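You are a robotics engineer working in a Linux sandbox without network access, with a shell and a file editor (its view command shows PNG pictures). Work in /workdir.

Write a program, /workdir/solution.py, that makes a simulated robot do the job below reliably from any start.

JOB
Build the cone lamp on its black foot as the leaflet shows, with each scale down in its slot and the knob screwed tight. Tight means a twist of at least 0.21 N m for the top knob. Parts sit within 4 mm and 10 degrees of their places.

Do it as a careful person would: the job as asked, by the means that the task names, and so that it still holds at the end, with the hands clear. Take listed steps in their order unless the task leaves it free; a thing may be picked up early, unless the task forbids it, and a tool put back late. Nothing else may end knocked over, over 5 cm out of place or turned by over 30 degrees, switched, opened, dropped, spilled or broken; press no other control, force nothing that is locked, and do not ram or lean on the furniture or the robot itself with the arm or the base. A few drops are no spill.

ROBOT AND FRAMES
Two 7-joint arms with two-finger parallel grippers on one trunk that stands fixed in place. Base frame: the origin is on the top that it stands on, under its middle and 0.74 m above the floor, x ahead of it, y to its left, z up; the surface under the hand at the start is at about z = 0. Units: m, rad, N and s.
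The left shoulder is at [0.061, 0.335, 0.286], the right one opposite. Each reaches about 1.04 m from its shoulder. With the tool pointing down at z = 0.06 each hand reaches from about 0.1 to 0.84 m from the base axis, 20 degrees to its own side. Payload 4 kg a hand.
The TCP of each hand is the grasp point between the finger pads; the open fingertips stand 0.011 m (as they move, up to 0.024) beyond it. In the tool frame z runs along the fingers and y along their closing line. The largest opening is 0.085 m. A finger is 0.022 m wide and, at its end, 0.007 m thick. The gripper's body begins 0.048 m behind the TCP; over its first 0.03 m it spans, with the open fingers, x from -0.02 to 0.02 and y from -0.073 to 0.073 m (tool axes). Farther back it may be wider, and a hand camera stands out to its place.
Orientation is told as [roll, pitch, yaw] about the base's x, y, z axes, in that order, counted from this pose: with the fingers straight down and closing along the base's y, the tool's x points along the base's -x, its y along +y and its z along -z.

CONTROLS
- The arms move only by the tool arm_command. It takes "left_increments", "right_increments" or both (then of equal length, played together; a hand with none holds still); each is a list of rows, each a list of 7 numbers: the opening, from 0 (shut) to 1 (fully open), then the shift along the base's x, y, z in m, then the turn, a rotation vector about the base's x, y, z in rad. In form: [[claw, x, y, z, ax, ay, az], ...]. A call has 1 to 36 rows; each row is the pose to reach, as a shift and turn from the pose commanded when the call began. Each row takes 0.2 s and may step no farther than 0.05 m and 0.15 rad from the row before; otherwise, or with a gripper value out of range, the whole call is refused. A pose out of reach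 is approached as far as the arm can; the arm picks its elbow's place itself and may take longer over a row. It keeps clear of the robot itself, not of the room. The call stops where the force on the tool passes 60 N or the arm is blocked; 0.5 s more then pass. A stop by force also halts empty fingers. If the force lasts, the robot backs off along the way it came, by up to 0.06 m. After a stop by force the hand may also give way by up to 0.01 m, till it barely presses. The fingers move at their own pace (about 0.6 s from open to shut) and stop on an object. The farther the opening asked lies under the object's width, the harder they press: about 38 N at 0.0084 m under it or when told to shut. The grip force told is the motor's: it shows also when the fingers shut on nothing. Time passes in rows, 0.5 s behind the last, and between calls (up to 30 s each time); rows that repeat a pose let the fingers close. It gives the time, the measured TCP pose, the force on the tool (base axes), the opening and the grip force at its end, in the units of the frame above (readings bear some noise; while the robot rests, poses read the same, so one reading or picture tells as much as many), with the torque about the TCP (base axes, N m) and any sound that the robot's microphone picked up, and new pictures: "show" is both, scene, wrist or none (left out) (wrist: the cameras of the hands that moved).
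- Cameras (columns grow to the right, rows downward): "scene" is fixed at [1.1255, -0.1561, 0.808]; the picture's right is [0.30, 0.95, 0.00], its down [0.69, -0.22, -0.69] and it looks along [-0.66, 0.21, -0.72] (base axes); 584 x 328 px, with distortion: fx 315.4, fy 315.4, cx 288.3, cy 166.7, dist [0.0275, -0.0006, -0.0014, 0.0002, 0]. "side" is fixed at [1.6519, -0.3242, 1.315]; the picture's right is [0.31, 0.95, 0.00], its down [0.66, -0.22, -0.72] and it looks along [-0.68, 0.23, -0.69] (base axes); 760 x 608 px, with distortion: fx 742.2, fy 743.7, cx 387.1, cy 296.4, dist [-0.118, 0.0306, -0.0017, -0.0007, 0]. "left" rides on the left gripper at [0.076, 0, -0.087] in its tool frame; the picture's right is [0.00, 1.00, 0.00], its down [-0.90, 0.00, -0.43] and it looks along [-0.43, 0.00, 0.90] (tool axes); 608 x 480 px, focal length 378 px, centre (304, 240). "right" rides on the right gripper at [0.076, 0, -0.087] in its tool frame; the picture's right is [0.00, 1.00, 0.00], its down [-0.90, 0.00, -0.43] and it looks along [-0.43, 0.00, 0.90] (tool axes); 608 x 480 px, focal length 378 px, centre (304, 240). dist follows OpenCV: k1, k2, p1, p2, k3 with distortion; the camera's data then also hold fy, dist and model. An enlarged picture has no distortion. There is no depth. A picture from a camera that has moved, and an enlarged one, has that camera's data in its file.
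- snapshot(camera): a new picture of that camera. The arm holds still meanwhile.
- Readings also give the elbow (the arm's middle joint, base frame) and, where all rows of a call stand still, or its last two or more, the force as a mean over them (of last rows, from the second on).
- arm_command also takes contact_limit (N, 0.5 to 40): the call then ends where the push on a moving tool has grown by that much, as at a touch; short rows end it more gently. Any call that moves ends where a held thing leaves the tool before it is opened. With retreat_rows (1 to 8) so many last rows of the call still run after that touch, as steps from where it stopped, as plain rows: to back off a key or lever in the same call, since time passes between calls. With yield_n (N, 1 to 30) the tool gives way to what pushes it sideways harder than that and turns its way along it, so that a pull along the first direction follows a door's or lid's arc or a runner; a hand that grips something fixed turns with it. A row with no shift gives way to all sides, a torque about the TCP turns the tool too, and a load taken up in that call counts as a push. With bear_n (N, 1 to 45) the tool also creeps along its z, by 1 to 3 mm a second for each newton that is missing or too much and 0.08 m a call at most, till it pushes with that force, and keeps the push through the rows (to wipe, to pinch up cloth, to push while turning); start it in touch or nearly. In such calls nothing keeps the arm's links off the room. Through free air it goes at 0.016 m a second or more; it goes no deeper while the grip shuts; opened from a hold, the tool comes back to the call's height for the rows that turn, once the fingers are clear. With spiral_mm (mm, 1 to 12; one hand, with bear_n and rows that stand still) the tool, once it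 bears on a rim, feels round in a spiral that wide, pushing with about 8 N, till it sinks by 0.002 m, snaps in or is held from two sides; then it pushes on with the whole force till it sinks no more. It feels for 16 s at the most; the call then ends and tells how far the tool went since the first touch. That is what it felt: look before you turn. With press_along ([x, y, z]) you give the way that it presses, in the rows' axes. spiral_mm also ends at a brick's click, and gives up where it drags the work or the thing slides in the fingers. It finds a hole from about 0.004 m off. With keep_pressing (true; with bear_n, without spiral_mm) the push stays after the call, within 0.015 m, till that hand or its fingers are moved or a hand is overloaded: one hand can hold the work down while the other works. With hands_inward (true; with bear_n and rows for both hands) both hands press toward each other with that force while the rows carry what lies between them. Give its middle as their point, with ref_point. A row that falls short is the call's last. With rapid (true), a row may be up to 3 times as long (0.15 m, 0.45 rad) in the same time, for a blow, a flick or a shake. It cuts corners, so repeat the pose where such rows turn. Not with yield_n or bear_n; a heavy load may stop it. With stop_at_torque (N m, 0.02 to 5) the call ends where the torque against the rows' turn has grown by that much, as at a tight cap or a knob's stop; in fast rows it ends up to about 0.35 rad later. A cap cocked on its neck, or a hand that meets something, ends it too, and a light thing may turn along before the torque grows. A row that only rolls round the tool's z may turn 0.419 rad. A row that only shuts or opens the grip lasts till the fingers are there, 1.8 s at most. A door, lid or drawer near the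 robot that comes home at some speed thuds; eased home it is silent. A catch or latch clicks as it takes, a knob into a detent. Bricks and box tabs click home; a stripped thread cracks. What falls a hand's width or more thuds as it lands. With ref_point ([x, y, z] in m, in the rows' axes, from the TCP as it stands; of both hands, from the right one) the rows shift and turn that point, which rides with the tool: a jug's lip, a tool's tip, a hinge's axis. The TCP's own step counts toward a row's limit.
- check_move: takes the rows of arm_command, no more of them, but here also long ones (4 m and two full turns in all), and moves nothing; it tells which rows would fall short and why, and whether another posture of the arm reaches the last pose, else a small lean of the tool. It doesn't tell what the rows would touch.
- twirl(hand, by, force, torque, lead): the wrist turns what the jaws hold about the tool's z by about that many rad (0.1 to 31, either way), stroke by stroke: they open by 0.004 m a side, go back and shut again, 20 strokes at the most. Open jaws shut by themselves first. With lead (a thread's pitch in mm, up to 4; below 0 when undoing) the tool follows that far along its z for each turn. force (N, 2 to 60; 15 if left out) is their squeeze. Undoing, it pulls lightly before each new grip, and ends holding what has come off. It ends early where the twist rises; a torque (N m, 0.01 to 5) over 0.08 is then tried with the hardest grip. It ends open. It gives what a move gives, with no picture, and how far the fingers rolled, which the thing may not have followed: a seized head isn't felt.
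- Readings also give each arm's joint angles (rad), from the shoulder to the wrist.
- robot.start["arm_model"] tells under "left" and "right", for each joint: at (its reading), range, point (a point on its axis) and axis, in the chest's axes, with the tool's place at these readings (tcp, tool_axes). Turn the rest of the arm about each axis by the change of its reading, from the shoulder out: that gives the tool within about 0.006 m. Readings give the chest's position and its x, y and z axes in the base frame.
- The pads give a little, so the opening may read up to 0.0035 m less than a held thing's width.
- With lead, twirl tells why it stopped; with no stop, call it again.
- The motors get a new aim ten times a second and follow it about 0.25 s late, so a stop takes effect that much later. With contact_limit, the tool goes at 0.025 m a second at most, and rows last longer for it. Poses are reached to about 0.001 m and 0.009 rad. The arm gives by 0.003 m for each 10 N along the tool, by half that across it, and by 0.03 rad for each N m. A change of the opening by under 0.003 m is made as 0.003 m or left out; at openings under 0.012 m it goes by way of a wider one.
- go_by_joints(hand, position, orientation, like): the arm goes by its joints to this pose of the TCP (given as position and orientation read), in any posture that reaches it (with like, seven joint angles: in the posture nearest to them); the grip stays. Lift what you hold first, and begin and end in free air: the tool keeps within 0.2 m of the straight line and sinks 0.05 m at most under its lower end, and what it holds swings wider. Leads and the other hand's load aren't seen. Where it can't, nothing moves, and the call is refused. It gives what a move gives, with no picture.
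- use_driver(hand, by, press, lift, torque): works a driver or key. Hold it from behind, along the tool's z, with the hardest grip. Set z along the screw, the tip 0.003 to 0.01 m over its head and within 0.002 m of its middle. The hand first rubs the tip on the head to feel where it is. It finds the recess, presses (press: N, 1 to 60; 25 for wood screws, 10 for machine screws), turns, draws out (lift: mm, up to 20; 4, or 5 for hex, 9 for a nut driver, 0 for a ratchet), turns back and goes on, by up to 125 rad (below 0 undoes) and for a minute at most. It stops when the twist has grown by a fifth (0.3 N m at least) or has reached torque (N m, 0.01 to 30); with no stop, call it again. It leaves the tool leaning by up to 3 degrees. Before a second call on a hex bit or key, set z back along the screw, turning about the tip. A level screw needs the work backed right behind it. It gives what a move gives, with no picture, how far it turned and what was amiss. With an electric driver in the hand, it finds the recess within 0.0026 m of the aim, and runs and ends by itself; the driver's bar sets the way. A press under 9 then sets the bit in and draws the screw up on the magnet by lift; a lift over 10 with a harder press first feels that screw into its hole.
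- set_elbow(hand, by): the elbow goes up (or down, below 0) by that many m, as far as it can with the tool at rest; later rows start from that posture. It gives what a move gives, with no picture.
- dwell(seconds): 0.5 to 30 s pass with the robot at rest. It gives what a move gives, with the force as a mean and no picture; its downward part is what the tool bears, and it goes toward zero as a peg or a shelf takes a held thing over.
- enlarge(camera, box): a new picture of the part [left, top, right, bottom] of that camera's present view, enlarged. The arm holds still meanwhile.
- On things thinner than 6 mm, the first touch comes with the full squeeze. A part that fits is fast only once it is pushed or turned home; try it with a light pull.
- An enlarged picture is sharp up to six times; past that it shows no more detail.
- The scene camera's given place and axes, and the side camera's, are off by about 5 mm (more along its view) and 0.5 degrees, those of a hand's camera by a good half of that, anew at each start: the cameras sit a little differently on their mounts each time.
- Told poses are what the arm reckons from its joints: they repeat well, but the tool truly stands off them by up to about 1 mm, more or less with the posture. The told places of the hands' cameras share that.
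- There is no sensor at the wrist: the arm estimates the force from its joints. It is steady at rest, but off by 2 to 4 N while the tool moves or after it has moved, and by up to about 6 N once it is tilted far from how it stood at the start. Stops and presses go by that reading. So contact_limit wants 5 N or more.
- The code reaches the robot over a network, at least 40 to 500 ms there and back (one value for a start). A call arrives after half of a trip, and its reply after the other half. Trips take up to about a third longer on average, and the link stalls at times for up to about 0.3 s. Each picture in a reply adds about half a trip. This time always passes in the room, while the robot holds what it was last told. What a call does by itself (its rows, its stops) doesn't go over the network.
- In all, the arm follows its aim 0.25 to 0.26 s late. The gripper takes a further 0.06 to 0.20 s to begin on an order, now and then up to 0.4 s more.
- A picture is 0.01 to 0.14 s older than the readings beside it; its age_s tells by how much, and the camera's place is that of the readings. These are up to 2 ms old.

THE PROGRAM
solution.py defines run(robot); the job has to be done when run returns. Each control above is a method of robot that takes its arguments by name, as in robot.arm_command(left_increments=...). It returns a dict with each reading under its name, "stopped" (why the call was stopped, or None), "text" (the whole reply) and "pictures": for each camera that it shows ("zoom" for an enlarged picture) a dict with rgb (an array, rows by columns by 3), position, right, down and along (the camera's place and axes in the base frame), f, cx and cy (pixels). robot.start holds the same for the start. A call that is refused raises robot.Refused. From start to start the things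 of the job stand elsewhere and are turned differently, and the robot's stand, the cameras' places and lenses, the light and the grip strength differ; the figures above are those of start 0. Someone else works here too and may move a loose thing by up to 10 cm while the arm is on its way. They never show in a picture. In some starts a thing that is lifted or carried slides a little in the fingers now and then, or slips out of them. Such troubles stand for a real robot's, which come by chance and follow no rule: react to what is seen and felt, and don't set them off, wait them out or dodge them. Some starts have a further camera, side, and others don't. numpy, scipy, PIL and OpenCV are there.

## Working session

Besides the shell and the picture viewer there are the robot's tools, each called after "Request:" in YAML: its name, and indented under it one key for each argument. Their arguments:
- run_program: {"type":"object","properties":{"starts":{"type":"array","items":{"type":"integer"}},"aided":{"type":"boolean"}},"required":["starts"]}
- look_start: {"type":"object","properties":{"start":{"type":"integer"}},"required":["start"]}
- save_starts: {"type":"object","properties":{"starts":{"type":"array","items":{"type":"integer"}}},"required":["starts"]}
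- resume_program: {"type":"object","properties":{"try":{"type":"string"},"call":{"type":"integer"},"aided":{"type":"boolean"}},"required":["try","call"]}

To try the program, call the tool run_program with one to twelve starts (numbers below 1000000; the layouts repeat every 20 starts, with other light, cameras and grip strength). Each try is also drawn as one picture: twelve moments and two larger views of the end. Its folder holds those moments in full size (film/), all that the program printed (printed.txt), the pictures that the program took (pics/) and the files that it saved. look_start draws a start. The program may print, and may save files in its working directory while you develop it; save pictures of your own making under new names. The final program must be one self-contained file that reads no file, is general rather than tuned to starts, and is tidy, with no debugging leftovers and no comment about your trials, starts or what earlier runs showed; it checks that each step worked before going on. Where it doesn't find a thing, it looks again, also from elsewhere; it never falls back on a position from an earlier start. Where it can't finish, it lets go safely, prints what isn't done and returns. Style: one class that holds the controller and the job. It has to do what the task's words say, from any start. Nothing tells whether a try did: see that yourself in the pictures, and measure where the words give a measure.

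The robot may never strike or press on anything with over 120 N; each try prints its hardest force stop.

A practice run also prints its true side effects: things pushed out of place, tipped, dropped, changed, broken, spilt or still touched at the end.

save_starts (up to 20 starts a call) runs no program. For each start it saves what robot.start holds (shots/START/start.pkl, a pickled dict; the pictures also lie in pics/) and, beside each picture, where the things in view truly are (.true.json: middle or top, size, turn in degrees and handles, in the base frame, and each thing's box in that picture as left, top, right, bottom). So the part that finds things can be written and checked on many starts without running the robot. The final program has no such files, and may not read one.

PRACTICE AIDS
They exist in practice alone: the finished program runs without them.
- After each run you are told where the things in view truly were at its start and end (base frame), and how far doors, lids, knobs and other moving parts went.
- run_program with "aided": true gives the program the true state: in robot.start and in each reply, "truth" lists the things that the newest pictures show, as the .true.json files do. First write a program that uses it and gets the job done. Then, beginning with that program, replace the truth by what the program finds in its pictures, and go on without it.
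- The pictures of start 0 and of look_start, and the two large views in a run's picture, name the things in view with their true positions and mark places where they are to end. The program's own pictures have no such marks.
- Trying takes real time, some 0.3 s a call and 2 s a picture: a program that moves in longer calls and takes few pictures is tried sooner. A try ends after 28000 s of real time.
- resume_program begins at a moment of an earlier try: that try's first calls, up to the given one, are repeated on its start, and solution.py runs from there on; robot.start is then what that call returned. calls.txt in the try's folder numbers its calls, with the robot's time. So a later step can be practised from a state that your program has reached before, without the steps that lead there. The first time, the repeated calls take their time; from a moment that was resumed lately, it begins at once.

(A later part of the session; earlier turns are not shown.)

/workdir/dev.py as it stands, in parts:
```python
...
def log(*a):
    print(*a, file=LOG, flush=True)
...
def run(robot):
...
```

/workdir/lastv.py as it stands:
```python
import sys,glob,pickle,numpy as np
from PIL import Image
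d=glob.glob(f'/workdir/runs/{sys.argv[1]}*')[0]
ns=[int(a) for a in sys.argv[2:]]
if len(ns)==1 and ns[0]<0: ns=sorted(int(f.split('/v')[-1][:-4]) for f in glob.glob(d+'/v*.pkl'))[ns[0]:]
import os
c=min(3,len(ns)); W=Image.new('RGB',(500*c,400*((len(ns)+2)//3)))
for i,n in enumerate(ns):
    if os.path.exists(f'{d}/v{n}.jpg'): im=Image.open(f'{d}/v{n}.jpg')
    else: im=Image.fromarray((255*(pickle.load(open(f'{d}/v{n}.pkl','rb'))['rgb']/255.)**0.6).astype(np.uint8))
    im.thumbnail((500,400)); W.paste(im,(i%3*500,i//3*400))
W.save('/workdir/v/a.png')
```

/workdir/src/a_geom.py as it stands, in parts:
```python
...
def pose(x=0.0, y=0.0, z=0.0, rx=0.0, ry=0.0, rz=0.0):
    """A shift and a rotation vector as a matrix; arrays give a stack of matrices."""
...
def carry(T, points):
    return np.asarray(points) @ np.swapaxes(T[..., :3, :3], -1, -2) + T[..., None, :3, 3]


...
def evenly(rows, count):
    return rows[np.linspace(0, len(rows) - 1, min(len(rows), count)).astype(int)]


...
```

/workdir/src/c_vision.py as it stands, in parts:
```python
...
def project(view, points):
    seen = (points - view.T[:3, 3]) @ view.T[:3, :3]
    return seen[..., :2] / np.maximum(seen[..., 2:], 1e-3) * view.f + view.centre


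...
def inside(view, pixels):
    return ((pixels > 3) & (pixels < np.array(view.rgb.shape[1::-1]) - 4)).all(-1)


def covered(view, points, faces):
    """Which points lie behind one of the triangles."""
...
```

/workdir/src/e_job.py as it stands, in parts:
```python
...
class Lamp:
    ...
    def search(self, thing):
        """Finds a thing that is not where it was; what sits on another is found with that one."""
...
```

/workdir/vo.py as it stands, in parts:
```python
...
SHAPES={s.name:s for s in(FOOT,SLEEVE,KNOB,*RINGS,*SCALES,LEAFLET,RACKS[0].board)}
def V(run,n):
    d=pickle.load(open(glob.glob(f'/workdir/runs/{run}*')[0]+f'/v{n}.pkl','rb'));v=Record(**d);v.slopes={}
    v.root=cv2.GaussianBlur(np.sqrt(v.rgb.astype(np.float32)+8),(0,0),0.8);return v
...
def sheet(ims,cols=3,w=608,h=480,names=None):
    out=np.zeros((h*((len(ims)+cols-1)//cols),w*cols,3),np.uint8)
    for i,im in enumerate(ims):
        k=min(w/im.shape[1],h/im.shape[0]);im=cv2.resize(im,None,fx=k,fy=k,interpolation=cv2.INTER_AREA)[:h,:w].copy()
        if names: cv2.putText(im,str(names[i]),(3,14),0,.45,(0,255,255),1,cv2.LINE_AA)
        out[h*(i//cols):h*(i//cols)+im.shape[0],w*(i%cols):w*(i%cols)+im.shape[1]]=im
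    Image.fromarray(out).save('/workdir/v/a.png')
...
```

```bash
cd /workdir && grep left runs/028*/joints.txt
```

```text
4 left -0.648 0.682 -1.48 1.501 0.679 1.567 2.334 | 0.4747 0.2647 0.3101 | -0.17 0.42 0.33 -0.0 1.34 2.97 | 0.2609 0.4959 0.616
5 left -1.459 0.211 -2.077 1.772 0.333 1.333 0.855 | 0.3621 0.2296 0.3663 | -0.45 0.27 0.38 0.12 1.29 1.05 | 0.0539 0.4139 0.698
6 left -1.981 0.457 -2.824 1.929 0.417 1.311 -0.712 | 0.2978 0.2254 0.4092 | -0.67 0.14 0.4 0.21 1.25 -0.52 | -0.03 0.492 0.6639
8 left -1.981 0.457 -2.824 1.93 0.419 1.311 -0.712 | 0.2979 0.2256 0.409 | -0.67 0.14 0.4 0.21 1.25 -0.52 | -0.03 0.492 0.6639
9 left -2.161 -0.333 -2.255 1.325 -0.503 1.237 0.607 | 0.5362 0.071 0.4086 | -0.44 0.42 0.4 -0.12 1.14 0.28 | 0.126 0.2029 0.682
11 left -2.159 -0.332 -2.255 1.328 -0.501 1.236 0.606 | 0.5356 0.0711 0.4088 | -0.44 0.42 0.4 -0.12 1.13 0.28 | 0.125 0.2039 0.6821
12 left -2.599 -0.257 -2.012 1.395 -0.234 1.632 0.733 | 0.4196 0.4199 0.4001 | 0.23 0.37 0.42 -0.0 1.59 0.41 | 0.149 0.2602 0.6911
37 left -2.597 -0.258 -2.011 1.393 -0.236 1.632 0.733 | 0.42 0.4195 0.4001 | 0.23 0.37 0.42 -0.0 1.59 0.41 | 0.1491 0.2591 0.691
38 left -1.778 -0.157 -2.332 1.496 -0.216 1.114 0.251 | 0.4153 -0.005 0.4087 | -0.76 0.36 0.4 -0.0 1.09 0.02 | 0.0589 0.2581 0.701
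40 left -1.778 -0.157 -2.332 1.496 -0.216 1.114 0.251 | 0.4155 -0.0048 0.4087 | -0.76 0.36 0.4 -0.01 1.09 0.02 | 0.0589 0.2581 0.701
41 left -2.45 -0.616 -2.583 1.15 -0.693 1.677 2.089 | 0.4592 -0.0036 0.3097 | -0.46 0.54 0.3 -0.43 1.53 1.85 | 0.238 0.1599 0.6269
43 left -2.45 -0.616 -2.583 1.15 -0.693 1.677 2.087 | 0.4592 -0.0036 0.3095 | -0.46 0.54 0.3 -0.42 1.53 1.85 | 0.238 0.1599 0.6269
44 left -1.614 -0.302 -2.075 1.902 -0.653 0.656 0.674 | 0.4226 -0.0119 0.2765 | -0.76 0.35 0.26 -0.03 0.52 0.05 | 0.0511 0.1991 0.6859
46 left -1.616 -0.302 -2.077 1.901 -0.653 0.658 0.675 | 0.4228 -0.0118 0.2763 | -0.75 0.35 0.26 -0.03 0.52 0.05 | 0.0511 0.1991 0.6859
47 left -1.436 -0.981 -1.593 1.328 -0.562 1.384 -0.981 | 0.4202 -0.0413 0.2765 | -1.11 0.52 0.26 0.53 1.37 -1.86 | 0.0011 -0.0188 0.5141
49 left -1.436 -0.981 -1.595 1.33 -0.562 1.384 -0.979 | 0.4201 -0.0412 0.2767 | -1.11 0.52 0.26 0.53 1.36 -1.86 | 0.0011 -0.018 0.5152
50 left -1.916 -1.052 -1.662 0.71 -0.895 2.009 -1.937 | 0.439 -0.0779 0.2861 | -0.92 0.62 0.3 0.16 1.82 -2.46 | 0.173 -0.0209 0.4891
52 left -1.915 -1.052 -1.66 0.712 -0.894 2.009 -1.936 | 0.4388 -0.0781 0.2863 | -0.92 0.62 0.3 0.17 1.82 -2.46 | 0.173 -0.0209 0.4891
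53 left -1.726 -0.696 -1.765 1.166 -0.693 1.642 -0.565 | 0.4233 -0.0336 0.3522 | -0.83 0.49 0.37 0.07 1.44 -1.15 | 0.0899 0.0571 0.605
54 left -1.47 -0.274 -1.848 1.491 -0.442 1.173 0.431 | 0.4158 -0.006 0.4089 | -0.76 0.36 0.4 -0.02 1.08 0.03 | 0.0349 0.212 0.6891
```

```bash
cd /workdir && cat > st.py <<'E'
import sys,glob,re,collections,numpy as np
D=collections.defaultdict(list); miss=collections.Counter(); puts=collections.Counter()
for f in sorted(sum((glob.glob(f'/workdir/runs/{r}*/log.txt') for r in sys.argv[1:]),[])):
    L=open(f).read().split('\n'); run=f.split('/')[-2]; step=''
    for i,l in enumerate(L):
        if l and l[0]!=' ': step=l.split(' #')[0]
        m=re.match(r'\s+(locate|refine|detect) (.*) v(\d+) .* share ([\d.]+) n (\d+)',l)
        if m:
            s,n=float(m[4]),int(m[5]); k=m[1]+' '+m[2]
            if m[2]=='held':
                if m[1]=='refine': continue
                s=max(s,float(re.search(r'share ([\d.]+)',L[i-1])[1])); k='held in '+step
            D[k].append((round(s*n/(n+25),2),f'{run[2:3]}_{run.split("start")[1]}v{m[3]}'))
for k in sorted(D):
    a=sorted(D[k]); print(f'{k:34s} n={len(a):3d} med {a[len(a)//2][0]:.2f} low',*[f'{x}@{w}' for x,w in a[:3]])
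E
python st.py 024; for s in 1 2 3 5 8 9 11 12 16; do python - <<E
import re
t=open('runs/024_start$s/log.txt').read()
out=[]
for b in re.split(r'\n(?=[a-z])',t):
    n=len(re.findall('refine held',b))
    if n>1: out.append(b.split(' t=')[0]+f' x{n}')
print($s,out)
E
done
```

```text
detect foot                        n= 12 med 0.59 low 0.5@4_4v3 0.51@4_5v3 0.53@4_1v3
detect knob                        n= 13 med 0.74 low 0.24@4_3v15 0.66@4_13v15 0.68@4_4v15
detect large ring                  n= 12 med 0.89 low 0.71@4_16v15 0.79@4_11v15 0.79@4_4v15
detect medium ring                 n= 12 med 0.87 low 0.73@4_11v15 0.82@4_4v15 0.83@4_1v15
detect rack of large scales        n= 12 med 0.68 low 0.58@4_11v15 0.64@4_16v15 0.65@4_1v15
detect rack of medium scales       n= 12 med 0.75 low 0.54@4_12v15 0.57@4_9v15 0.61@4_1v15
detect rack of small scales        n= 12 med 0.74 low 0.65@4_11v15 0.71@4_2v15 0.73@4_16v15
detect sleeve                      n= 14 med 0.72 low 0.62@4_5v17 0.62@4_5v19 0.63@4_1v15
detect small ring                  n= 60 med 0.86 low 0.0@4_12v65 0.31@4_12v67 0.71@4_8v15
held in hand_over knob             n=  2 med 0.60 low 0.45@4_13v27 0.6@4_13v29
held in insert_scale large ring    n= 67 med 0.63 low 0.57@4_9v39 0.58@4_12v25 0.58@4_9v27
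held in insert_scale medium ring   n= 67 med 0.65 low 0.59@4_2v64 0.61@4_2v55 0.61@4_2v58
held in insert_scale small ring    n= 27 med 0.57 low 0.52@4_16v116 0.53@4_9v84 0.54@4_12v78
held in move_up large scale        n= 20 med 0.60 low 0.57@4_11v43 0.57@4_9v42 0.57@4_9v44
held in search sleeve              n=  1 med 0.71 low 0.71@4_5v22
held in search small ring          n=  2 med 0.54 low 0.5@4_16v110 0.54@4_12v72
held in set_aside knob             n=  3 med 0.66 low 0.64@4_11v26 0.66@4_5v29 0.7@4_9v25
held in set_aside small ring       n=  1 med 0.80 low 0.8@4_13v25
held in set_knob                   n= 10 med 0.66 low 0.61@4_12v85 0.64@4_2v81 0.65@4_16v124
held in thread large ring          n= 11 med 0.67 low 0.64@4_1v22 0.66@4_5v26 0.66@4_8v23
held in thread medium ring         n= 11 med 0.74 low 0.71@4_2v46 0.71@4_9v53 0.72@4_11v49
held in thread sleeve              n= 10 med 0.76 low 0.64@4_9v18 0.68@4_2v18 0.71@4_12v18
held in thread small ring          n=  7 med 0.55 low 0.49@4_3v70 0.5@4_2v68 0.51@4_1v68
locate foot                        n= 11 med 0.42 low 0.39@4_1v17 0.4@4_16v17 0.4@4_5v21
locate knob                        n= 27 med 0.71 low 0.49@4_13v26 0.59@4_11v25 0.59@4_9v86
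locate large ring                  n=166 med 0.60 low 0.26@4_9v49 0.28@4_5v48 0.29@4_11v45
locate large scale                 n= 76 med 0.60 low 0.52@4_9v26 0.53@4_13v30 0.53@4_4v27
locate medium ring                 n=163 med 0.60 low 0.35@4_11v61 0.36@4_12v62 0.36@4_9v68
locate medium scale                n= 66 med 0.65 low 0.59@4_2v60 0.6@4_12v61 0.61@4_2v48
locate sleeve                      n= 36 med 0.73 low 0.0@4_5v16 0.0@4_5v18 0.53@4_16v21
locate small ring                  n=129 med 0.53 low 0.0@4_13v100 0.0@4_13v102 0.0@4_13v104
locate small scale                 n= 27 med 0.60 low 0.56@4_2v73 0.57@4_12v80 0.59@4_11v76
refine large scale                 n= 66 med 0.64 low 0.61@4_12v26 0.61@4_12v29 0.61@4_13v50
refine medium scale                n= 65 med 0.69 low 0.64@4_5v68 0.65@4_12v63 0.65@4_13v70
refine rack of large scales        n= 36 med 0.53 low 0.42@4_11v15 0.43@4_11v15 0.45@4_12v15
refine rack of medium scales       n= 36 med 0.61 low 0.34@4_12v15 0.44@4_9v15 0.46@4_1v15
refine rack of small scales        n= 36 med 0.59 low 0.47@4_11v15 0.52@4_16v15 0.52@4_2v15
refine small scale                 n= 27 med 0.63 low 0.59@4_2v75 0.61@4_16v114 0.61@4_2v72
1 []
2 []
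3 []
5 []
8 ['insert_scale medium ring #385 x2']
9 ['move_up large scale #245 x6']
11 []
12 []
16 ['set_knob  #649 x2']
```

```bash
cd /workdir && sed -n '/^move_up/,/^insert_scale/p' runs/024_start9/log.txt | grep -v "locate held\|arm_command" | cut -c1-130 | sed -n '2,30p'; grep -h -B1 "large ring v49" runs/024_start9/log.txt | cut -c1-150; python lastv.py 024_start9 42 44 49
```

```text
   plan large scale at [ 779.  -170.3  101.7] yaw -44.9 lean 0.0: right cost 2.8 tool lean 15 lift [ 0.  0. 45.] posture [-0.2  1.
    locate large scale v41 [-0.  -1.1  1.   0.2 -0.1  0.1] share 0.71 n 120
    feel #252 True off [ 0.2  0.6 -0.4] F [-0.1 -0.2  0.9] M [-2.9  1.   2.1]
    grip True w 12.0 f 40.8 F [0.1 0.1 1.1]
    feel #254 True off [-0.2  0.4  0.3] F [-0.1 -0.9  0.1] M [-0.7  0.1 -0.6]
    refine held v42 [ 0.1  0.1 -0.1  0.4 -0.1 -0.4] share 0.70 n 115
    feel #260 False off [-0.5 -0.5  6.7] F [-0.5 -1.4  0.7] M [-1.2  1.9  0.7]
    feel #261 True off [ 0.6 -0.1  0.4] F [-0.8 -0.8  0. ] M [-2.  -1.9 -1.2]
    refine held v43 [-0.1  0.3 -0.3  0.1 -0.1  0. ] share 0.71 n 115
    feel #266 False off [1.  0.3 8.4] F [ 0.  -0.1  1.4] M [-0.6 -0.1 -0.8]
    feel #267 True off [-0.   0.2 -0.5] F [-0.5 -1.1 -0.2] M [-0.5 -2.  -1.3]
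    refine held v44 [-0.1  0.2  0.2  0.1 -0.2 -0. ] share 0.70 n 115
    feel #272 False off [0.6 0.2 8.2] F [-0.3 -0.5  1.1] M [2.5 1.  1.5]
    feel #273 True off [ 0.3  0.2 -0.3] F [-0.9 -0.1 -0.6] M [-2.3 -0.3 -1.7]
    refine held v45 [ 0.1 -0.2 -0.5 -0.  -0.  -0.1] share 0.72 n 115
    feel #278 False off [-0.6 -0.5  7.7] F [-0.1  0.1  2.9] M [-2.4  0.6  0.6]
    feel #279 True off [0.6 0.3 0.3] F [-0.8 -0.1 -0.9] M [-2.6 -0.6  0.7]
    refine held v46 [ 0.  -0.1  0.4 -0.  -0.1  0. ] share 0.70 n 115
    feel #284 False off [0.7 0.7 8.2] F [-1.1 -0.2  2.8] M [-0.4  0.2  1.8]
    feel #285 True off [-0.3 -0.1 -0.4] F [ 0.1 -0.5 -1.8] M [-1.9 -0.7  0.3]
    refine held v47 [ 0.4 -0.  -0.   0.2  0.1 -0. ] share 0.72 n 115
    feel #290 True off [-0.1  0.1 -0.1] F [-0.1 -0.1  1. ] M [-1.3  0.9  2.8]
    feel #291 True off [ 0.2 -0.2  3.9] F [-3.2 -0.9  7.5] M [-1.5  0.5  2.1]
    feel #292 True off [ 0.2 -0.1  0. ] F [-0.4 -0.7  2.2] M [-1.6 -0.3  2.3]
    feel #294 True off [0.4 0.1 0.4] F [-0.2 -0.6 -0.5] M [-2.4 -0.7 -1.4]
insert_scale large ring #295 t=570 cpu=21
    feel #301 True off [-0.2  0.1  0.3] F [-0.3 -1.  -2.6] M [-0.8  0.2 -0.8]
    locate large ring v49 [ 1.6  0.7 -0.  -0.  -0.  -0. ] share 0.35 n 71
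```

View /workdir/v/a.png

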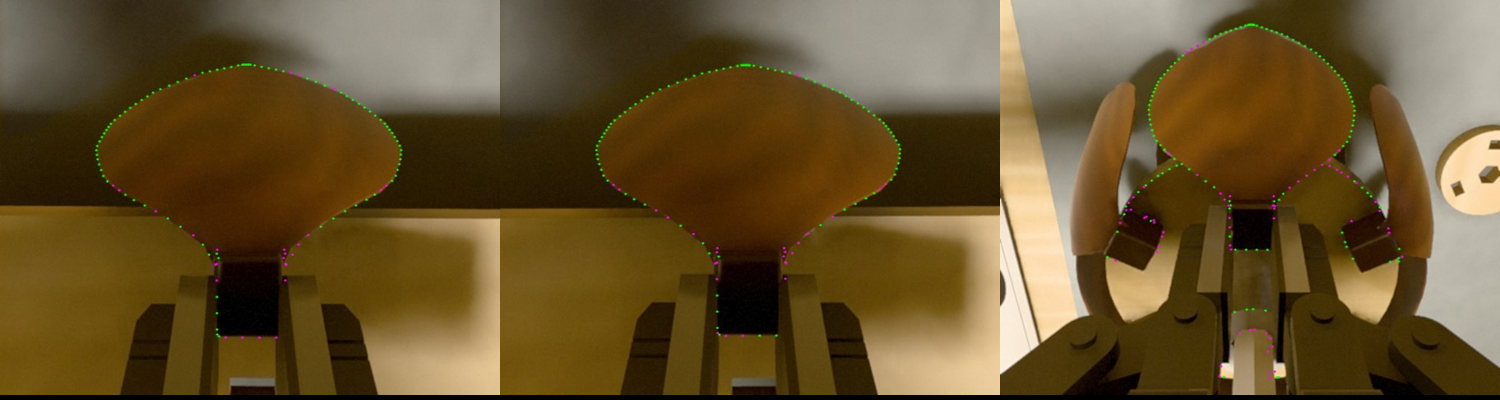

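```bash
cd /workdir && cat > k3.py <<'E'
from vo import *
def red(shape,T,v):
    P=carry(T,evenly(shape.cloud,150));P=P[inside(v,project(v,P))];P=P[~covered(v,P,np.concatenate([carry(T,shape.faces),v.fingers]))]
    if not len(P): return None
    c,r=np.round(project(v,P)).astype(int).T
    return np.percentile(2*np.log(v.root[r,c,0]/v.root[r,c,1]),[35,65]),v.rgb[r,c].mean(0)
for run,n,name in(('024_start13',76,'small ring'),('024_start13',75,'small ring'),('024_start16',68,'small ring'),('024_start16',67,'small ring'),('024_start5',18,'sleeve'),('024_start5',19,'sleeve')):
    v=V(run,n);print(run,n,red(SHAPES[name],dict(v.things)[name],v))
v=V('024_start12',65);print(red(SHAPES['small ring'],pose(.5433,-.012,.0103,rz=.5),v),project(v,np.array([[.5433,-.012,.0103]])))
E
python k3.py; python - <<'E'
from vo import *
sheet([V('024_start12',65).rgb,V('024_start13',76).rgb,V('024_start5',18).rgb],3,500,400)
E
```

```text
024_start13 76 (array([0.36, 0.44]), array([89.48, 61.6 , 22.03]))
024_start13 75 (array([0.21, 0.23]), array([193.44, 155.25, 103.2 ]))
024_start16 68 (array([0.32, 0.43]), array([111.99,  80.52,  36.77]))
024_start16 67 (array([0.21, 0.23]), array([194.2 , 153.84, 104.48]))
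024_start5 18 (array([0.2 , 0.28]), array([149.9 , 119.96,  82.74]))
024_start5 19 (array([0.14, 0.16]), array([177.03, 151.31, 119.59]))
(array([0.06, 0.09]), array([232.08, 213.89, 157.91])) [[335.67 184.16]]
```

View /workdir/v/a.png

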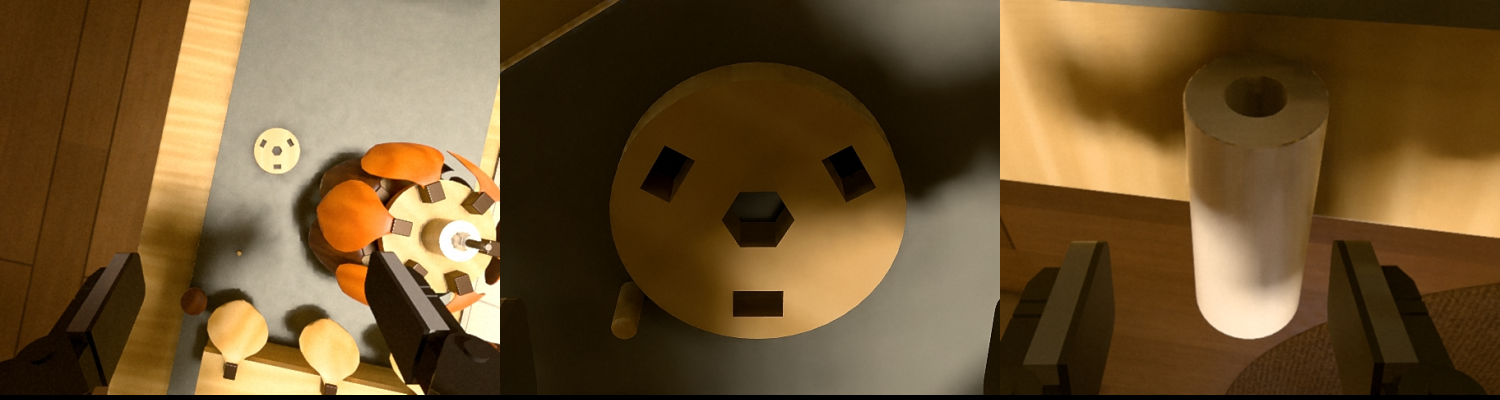

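```bash
cd /workdir && wc -l src/*.py && cat build.sh
```

```text
  166 src/a_geom.py
  131 src/b_models.py
  208 src/c_vision.py
   63 src/d_arm.py
  646 src/e_job.py
    5 src/z_run.py
 1219 total
#!/bin/bash
# build.sh [final | MAINFILE]
cd /workdir
if [ "$1" = final ]; then cat src/[a-z]_*.py > solution.py; else
{ cat src/[a-y]_*.py; echo; echo "STEPS=[n for n in 'survey thread insert_scale move_up set_knob tighten_knob search clear_round_foot set_aside hand_over review'.split() if hasattr(Lamp,n)]"; echo "def MAIN(d): d.build()"; cat dev.py; [ -n "$1" ] && cat $1; } > solution.py; fi
python -c "import solution"
```

```bash
cd /workdir && cat src/a_geom.py src/b_models.py
```

```text
"""Builds the cone lamp: sleeve, three rings with their scales, and the knob.

Poses are 4 x 4 matrices in the base frame. Things are found by fitting the edges of their
models to the hand cameras' pictures, on the table as well as in the fingers.
"""
import itertools
from types import SimpleNamespace as Record

import cv2
import numpy as np
from numpy.linalg import inv, norm
from scipy.optimize import least_squares, linear_sum_assignment
from scipy.spatial import cKDTree
from scipy.spatial.transform import Rotation

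MM, DEG = 1e-3, np.pi / 180
HANDS = ("left", "right")
NO_FACES = np.zeros((0, 3, 3))


# ---------------------------------------------------------------- poses

def length(v):
    return np.sqrt(np.einsum("...i,...i", v, v))


def unit(v):
    return v / np.maximum(length(v), 1e-12)[..., None]


def wrap(angle):
    return (angle + np.pi) % (2 * np.pi) - np.pi


def pose(x=0.0, y=0.0, z=0.0, rx=0.0, ry=0.0, rz=0.0):
    """A shift and a rotation vector as a matrix; arrays give a stack of matrices."""
    six = np.stack(np.broadcast_arrays(x, y, z, rx, ry, rz), -1).astype(float)
    flat = six.reshape(-1, 6)
    poses = np.tile(np.eye(4), (len(flat), 1, 1))
    poses[:, :3, :3] = Rotation.from_rotvec(flat[:, 3:]).as_matrix()
    poses[:, :3, 3] = flat[:, :3]
    return poses.reshape(six.shape[:-1] + (4, 4))


def twist(T):
    """The shift and the rotation vector of a pose."""
    return np.concatenate([T[..., :3, 3], Rotation.from_matrix(T[..., :3, :3]).as_rotvec()], -1)


def carry(T, points):
    return np.asarray(points) @ np.swapaxes(T[..., :3, :3], -1, -2) + T[..., None, :3, 3]


def heading(T):
    return np.arctan2(T[..., 1, 0], T[..., 0, 0])


def lean(T):
    return np.arccos(np.clip(T[..., 2, 2], -1, 1))


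def spread(**ranges):
    """All poses on a grid; each coordinate is given as (reach either way, step)."""
    axes = [np.arange(-round(reach / step), round(reach / step) + 1) * step for reach, step in ranges.values()]
    return pose(**{name: grid.ravel() for name, grid in zip(ranges, np.meshgrid(*axes))})


def tool(yaw=0.0, tilt=0.0):
    """Fingers down, the camera behind them as seen along yaw; a tilt points them along yaw."""
    return pose(rz=yaw) @ pose(ry=np.pi - tilt)


# ---------------------------------------------------------------- shapes

def skin(grid, tone=0):
    """Edge samples, triangles and surface points of a sheet given as a grid of vertices in mm.

    An edge sample holds its point, its tangent, the normals of the faces beside it (zero where
    the edge is sharp, and so seen from all sides) and the tone: 1 if darker on its left, -1 if
    lighter, 0 if that depends on the light.
    """
    grid = np.asarray(grid, float) * MM
    a, b, c, d = grid[:-1, :-1], grid[:-1, 1:], grid[1:, 1:], grid[1:, :-1]
    normals = unit(np.cross(c - a, d - b))
    edges = []
    for G, N in ((grid, normals), (grid.swapaxes(0, 1), normals.swapaxes(0, 1))):
        closed = len(G) > 2 and np.allclose(G[0], G[-1])
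        N = np.pad(N, ((1, 1), (0, 0), (0, 0)), "wrap" if closed else "constant")
        for i, j in np.ndindex(len(G) - closed, G.shape[1] - 1):
            step, sides = G[i, j + 1] - G[i, j], np.r_[N[i, j], N[i + 1, j]]
            bend = sides[:3] @ sides[3:]
            count = int(norm(step) / (3 * MM) + 0.9) * (bend < 0.9999)
            edges += [np.r_[G[i, j] + step * (k + 0.5) / count, unit(step), sides * (bend > 0.6), tone]
                      for k in range(count)]
    faces = np.concatenate([np.stack(corners, 2).reshape(-1, 3, 3) for corners in ((a, b, c), (a, c, d))])
    faces = faces[norm(np.cross(faces[:, 1] - faces[:, 0], faces[:, 2] - faces[:, 0]), axis=1) > 1e-10]
    down, across = (np.linspace(0, G.shape[0] - 1, int(norm(np.diff(G, axis=0), axis=2).max() / (2.5 * MM) + 1)
                                * (G.shape[0] - 1) + 1) for G in (grid, grid.swapaxes(0, 1)))
    cloud = cv2.remap(grid.astype(np.float32), *np.meshgrid(across.astype(np.float32), down.astype(np.float32)),
                      cv2.INTER_LINEAR, borderMode=cv2.BORDER_REPLICATE).reshape(-1, 3)
    return Record(edges=np.array(edges).reshape(-1, 13), faces=faces, cloud=cloud)


def outline(corners, tone):
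    """A flat mark such as the mouth of a hole, counter-clockwise as seen from outside."""
    corners = np.asarray(corners, float) * MM
    edges = []
    for a, b in zip(corners[:-1], corners[1:]):
        count = int(norm(b - a) / (2 * MM) + 0.9)
        edges += [np.r_[a + (b - a) * (k + 1) / (count + 1), unit(b - a), np.zeros(6), tone] for k in range(count)]
    return Record(edges=np.array(edges), faces=NO_FACES, cloud=np.zeros((0, 3)))


def polygon(radius, z, sides=32):
    """Corners round the z axis; the radius is that of the flats, one of which faces x."""
    angles = (np.arange(sides + 1) + 0.5) * 2 * np.pi / sides
    corner = radius / np.cos(np.pi / sides) if sides < 12 else radius * (1 + 3.3 / sides ** 2)
    return np.c_[corner * np.cos(angles), corner * np.sin(angles), np.full(sides + 1, z)]


def lathe(profile, sides=32):
    return skin([polygon(radius, z, sides) for radius, z in profile])


def oblong(x, y, z):
    return np.array([[x[i], y[j], z] for i, j in ((0, 0), (1, 0), (1, 1), (0, 1), (0, 0))], float)


def block(x, y, z):
    mid_x, mid_y = [np.mean(x)] * 2, [np.mean(y)] * 2
    return skin([oblong(mid_x, mid_y, z[0]), oblong(x, y, z[0]), oblong(x, y, z[1]), oblong(mid_x, mid_y, z[1])])


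def plain(shape):
    """A shape that is in the way but whose edges are not looked for."""
    return Record(edges=shape.edges[:0], faces=shape.faces, cloud=shape.cloud)


def moved(T, shape):
    turned = (shape.edges[:, 3:12].reshape(-1, 3) @ T[:3, :3].T).reshape(-1, 9)
    return Record(edges=np.c_[carry(T, shape.edges[:, :3]), turned, shape.edges[:, 12]],
                  faces=carry(T, shape.faces), cloud=carry(T, shape.cloud))


def evenly(rows, count):
    return rows[np.linspace(0, len(rows) - 1, min(len(rows), count)).astype(int)]


def thinned(points, cell):
    return points[np.unique(np.round(points / cell), axis=0, return_index=True)[1]]


def join(*pieces, **facts):
    edges, faces, cloud = (np.concatenate([getattr(piece, name) for piece in pieces])
                           for name in ("edges", "faces", "cloud"))
    return Record(edges=edges, faces=faces, cloud=thinned(cloud.astype(float), 2.5 * MM), **facts)


def leaf(stations, camber):
    """A cupped leaf from its middle line; each station is (outward, up, half width)."""
    x, z, half = np.array(stations, float).T
    along = unit(np.gradient(np.c_[x, z], axis=0))
    y = half[:, None] * np.linspace(-1, 1, 7)
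    drop = camber * y ** 2
    return skin(np.stack([x[:, None] + along[:, 1:] * drop, y, z[:, None] - along[:, :1] * drop], -1))



# ---------------------------------------------------------------- the hand

CAMERA = pose(0.076, 0, -0.087) @ pose(ry=-25.46 * DEG) @ pose(rz=90 * DEG)


def fingertip(opening):
    """How far the fingertips stand beyond the TCP at an opening."""
    return np.interp(opening, [0, 0.03, 0.056, 0.07, 0.085], [0.0245, 0.0238, 0.0205, 0.017, 0.011])


def finger_faces(opening):
    half, tip = opening / MM / 2, fingertip(opening) / MM
    boxes = [((-11, 11), (half, half + 7), (tip - 38, tip)), ((-13, 13), (half + 2, half + 14), (tip - 45, tip - 12)),
             ((-19, 19), (half + 4, half + 28), (-60, tip - 38))]
    return np.concatenate([block(x, side * np.array(y), z).faces for x, y, z in boxes for side in (1, -1)])


def hand_balls(opening):
    """The hand as balls in the tool frame: centre, radius and the room that each should keep."""
    half, tip = opening / MM / 2, fingertip(opening) / MM
    body = 28 + 0.8 * half
    groups = [((-7.4, 0, 7.4), [half + 3.5], [tip - 3.6], 3.6, 1.5),
              ((-7.4, 0, 7.4), [half + 3.5], tip - np.array([10, 17, 25, 33]), 3.7, 3),
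              ((-6, 6), [half + 8], tip - np.array([19, 30, 40]), 7, 4),
              ((-7, 7), [half + 16], (-29, -44), 13, 6),
              ((-10, 10), (body / 5, body * 3 / 5, body), (-58, -72), 11, 7),
              ((75, 95), [12], (-90, -108), 15, 10),
              ((-42,), [14], (-95, -118), 17, 10),
              ((-18, 18), [18], [-98], 21, 10),
              ((0,), [0], (-130, -170, -210, -250), 46, 15),
              ((0,), [0], [-310], 62, 20)]
    return MM * np.unique([(x, side * y, z, radius, room) for xs, ys, zs, radius, room in groups
                           for x, y, z, side in itertools.product(xs, ys, zs, (1, -1))], axis=0)


# ---------------------------------------------------------------- the kit, in mm
# A rest is a way in which a part lies on a level surface: its pose there, and the point, the
# width and the hue of a spot on it that stands out from above. Redness is log(red / green).

DARK, WHITE, BROWN = (-0.33, -0.33, -0.33), (0, 0, 1), (1.5, -1.7, -0.3)


def round_grips(width, floor, tilts, sides=24, ends=(pose(),)):
    """Ways to hold a round part by a wall whose free height begins at floor."""
    tools, costs = [], []
    for (tilt, cost), yaw, end in itertools.product(tilts.items(), np.arange(sides) * 2 * np.pi / sides, ends):
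        corner = np.clip(tilt / 45, -1, 1) * 7 * MM
        low = 4 * MM + (7 * MM - abs(corner)) * abs(np.sin(tilt * DEG))
        tools.append(end @ pose(z=floor * MM + low) @ tool(yaw, tilt * DEG)
                     @ pose(-corner, 0, 4 * MM - fingertip(width * MM)))
        costs.append(cost)
    return Record(tools=np.array(tools), costs=np.array(costs), width=width * MM)


def head_grips():
    """Ways to hold a scale by its head, clear of the leaf's neck and with the leaf in view."""
    slants = np.arange(-20, 21, 5)
    tips = pose(-(7.2 + slants / 8) * MM, 0, (1.8 + np.abs(slants) / 8) * MM, ry=slants * DEG)
    return Record(tools=tips @ tool(np.pi) @ pose(z=-fingertip(12 * MM)), costs=np.abs(slants) / 8, width=12 * MM)


def ring(name, radius, slot_radius, slot_angles, hub, grips):
    slots = pose(rz=np.array(slot_angles) * DEG) @ pose(x=slot_radius * MM, z=10 * MM)
    mouths = [outline(carry(slot, oblong((-3.2, 3.2), (-5.2, 5.2), 0) * MM) / MM, 1) for slot in slots]
    body = [plain(lathe([(0, 0), (radius, 0), (radius, 10), (0, 10)])), outline(polygon(6.2, hub, 6), 1),
            outline(polygon(radius, 10, 120), 0)]
    if hub > 10:
        body += [plain(lathe([(15, 10), (15, hub), (0, hub)])), outline(polygon(15, hub, 48), -1)]
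    return join(*body, *mouths, name=name, slots=slots, height=hub * MM, fold=len(slots), grips=grips,
                redness=(0.08, 0.42), rests=[(pose(), (0, 0, hub), 12, DARK)])


def scale(name, camber, stations):
    tab = skin([oblong((0, 0), (0, 0), -9.5), oblong((-1.8, 1.8), (-3.8, 3.8), -9.5),
                oblong((-3, 3), (-5, 5), -8.3), oblong((-3, 3), (-5, 5), 0)])
    return join(HEAD, plain(tab), leaf(stations, camber), name=name, fold=1, grips=head_grips())


def rack(kind, rows):
    slots = np.array([pose(rz=row * np.pi) @ pose(0.016, y) for row in range(rows) for y in (-0.1, 0, 0.1)])
    board = join(plain(block((-25, 25), (-135, 135), (-10, 0))), plain(block((-6, 6), (-125, 125), (-92, -10))),
                 outline(oblong((-25, 25), (-135, 135), 0), 0), name="rack", slots=slots, kind=kind)
    return join(board, *(moved(slot, kind) for slot in slots), board=board, slots=slots, fold=rows,
                name=f"rack of {kind.name}s", rests=[(pose(), (17.5, 0, 14), 13, DARK)])


HEAD = skin([oblong((1, 1), (0, 0), 0), oblong((-6, 9), (-6, 6), 0), oblong((-6, 9), (-6, 6), 13.3),
             oblong((-5.3, 8.3), (-5.3, 5.3), 14), oblong((1, 1), (0, 0), 14)])
FOOT = join(lathe([(55.9, 10), (55.9, 24.5), (53, 28), (45, 30), (0, 30)]),
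            lathe([(6, 30), (6, 197), (4.55, 200), (0, 200)], 6),
            lathe([(2.85, 200), (2.85, 217), (2.05, 218), (0, 218)], 12), name="foot")
FOOT_RIM = join(outline(polygon(55.9, 24.5, 64), 1), name="foot", fold=0,
                rests=[(pose(z=-10 * MM), (0, 0, 24.5), 112, DARK)])
POST_TIP = join(outline(polygon(6, 197, 6), -1), outline(polygon(4.55, 200, 6), -1), outline(polygon(2.05, 218, 16), -1))
SLEEVE = join(lathe([(0, 0), (17, 0), (17, 85), (0, 85)], 48), outline(polygon(7.5, 85), 1),
              outline(polygon(7.5, 0)[::-1], 1), name="sleeve", height=85 * MM, fold=0, redness=(-0.2, 0.24),
              grips=round_grips(34, 60, {-60: 0, -52: 0.3, -70: 0.3, 50: 1, 60: 1, -25: 1, 0: 1}, 24,
                                (pose(), pose(z=85 * MM, rx=np.pi))),
              rests=[(pose(), (0, 0, 85), 15, DARK), (pose(z=17 * MM, ry=90 * DEG), (0, 0, 42), 40, WHITE)])
KNOB = join(lathe([(0, 0), (9, 0), (9, 21)]), lathe([(0, 21), (15.8, 21), (15.8, 30), (0, 30)], 16),
            outline(polygon(15.8, 30, 16), 0), outline(polygon(3, 0, 16)[::-1], 1),
            name="knob", height=30 * MM, fold=16, redness=(0.3, 1.2),
            grips=round_grips(31.5, 18, {0: 0, -20: 1, 20: 1, -40: 1.5, 40: 1.5, -55: 2}, 16),
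            turning_grips=round_grips(31.5, 19, {0: 0}, 16),
            grips_from_below=round_grips(18, -14, {0: 0, -20: 0.5, 20: 0.5}, 16, [pose(rx=np.pi)]),
            rests=[(pose(), (0, 0, 28), 31, BROWN), (pose(z=30 * MM, rx=np.pi), (0, 0, 20), 31, BROWN)])
RINGS = [ring("large ring", 56, 46, range(0, 360, 60), 40, round_grips(30, 15, {-35: 0, -45: 0.5, 35: 1, 0: 0.5})),
         ring("medium ring", 46, 36, range(30, 360, 60), 35, round_grips(30, 14, {0: 0.2, -25: 0, -40: 0.5, 25: 1})),
         ring("small ring", 29, 20, range(0, 360, 120), 10,
              round_grips(58, 1.8, {0: 0, -20: 0.7, 20: 1, -35: 1, -50: 1.5, -62: 2, 40: 2}))]
SCALES = [
    scale("large scale", 0.0071, [
        (5.5, 10.4, 5.8), (11.1, 10.2, 9.1), (16.0, 7.8, 16.2), (20.0, 3.1, 23.0), (24.4, -3.7, 28.9),
        (28.2, -11.5, 31.6), (31.2, -20.1, 33.6), (33.4, -29.0, 33.6), (35.4, -38.5, 33.1),
        (37.2, -48.0, 29.3), (38.8, -57.5, 24.4), (40.3, -67.6, 13.4), (41.5, -77.7, 1.4)]),
    scale("medium scale", 0.0084, [
        (5.5, 10.4, 5.7), (10.5, 10.2, 8.3), (15.1, 8.1, 11.7), (19.6, 4.9, 17.2), (25.1, 0.1, 24.6),
        (30.3, -5.8, 28.4), (34.9, -12.6, 31.1), (38.6, -20.0, 32.1), (42.1, -28.0, 32.1),
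        (45.1, -36.3, 29.0), (47.5, -44.6, 24.1), (49.5, -53.6, 14.2), (51.0, -62.7, 1.1)]),
    scale("small scale", 0.0081, [
        (5.5, 10.4, 5.6), (9.6, 10.5, 7.8), (13.6, 9.4, 10.2), (17.6, 7.5, 15.1), (22.8, 4.4, 23.8),
        (27.9, 0.6, 28.4), (32.8, -4.0, 31.7), (37.3, -9.0, 32.7), (41.6, -14.7, 32.8),
        (45.5, -20.6, 30.1), (49.1, -26.8, 26.2), (52.3, -33.6, 17.2), (55.0, -40.6, 2.4)])]
RACKS = [rack(kind, rows) for kind, rows in zip(SCALES, (2, 2, 1))]
LEAFLET = join(plain(skin([[(x, y, z) for x in (-240, 340)] for y, z in ((-185, 0), (-268, 255))])), name="leaflet")
SHADE = join(plain(lathe([(56, 47), (88, 47), (88, 120), (75, 160), (29, 213)])), name="finished shade")
MAT_TOP, RACK_TOP, FOOT_TOP, HEX_TOP, POST_TOP = 10 * MM, 101.7 * MM, 30.3 * MM, 200 * MM, 218 * MM
THREAD_TOP, TAB = 205.5 * MM, 9.5 * MM
```

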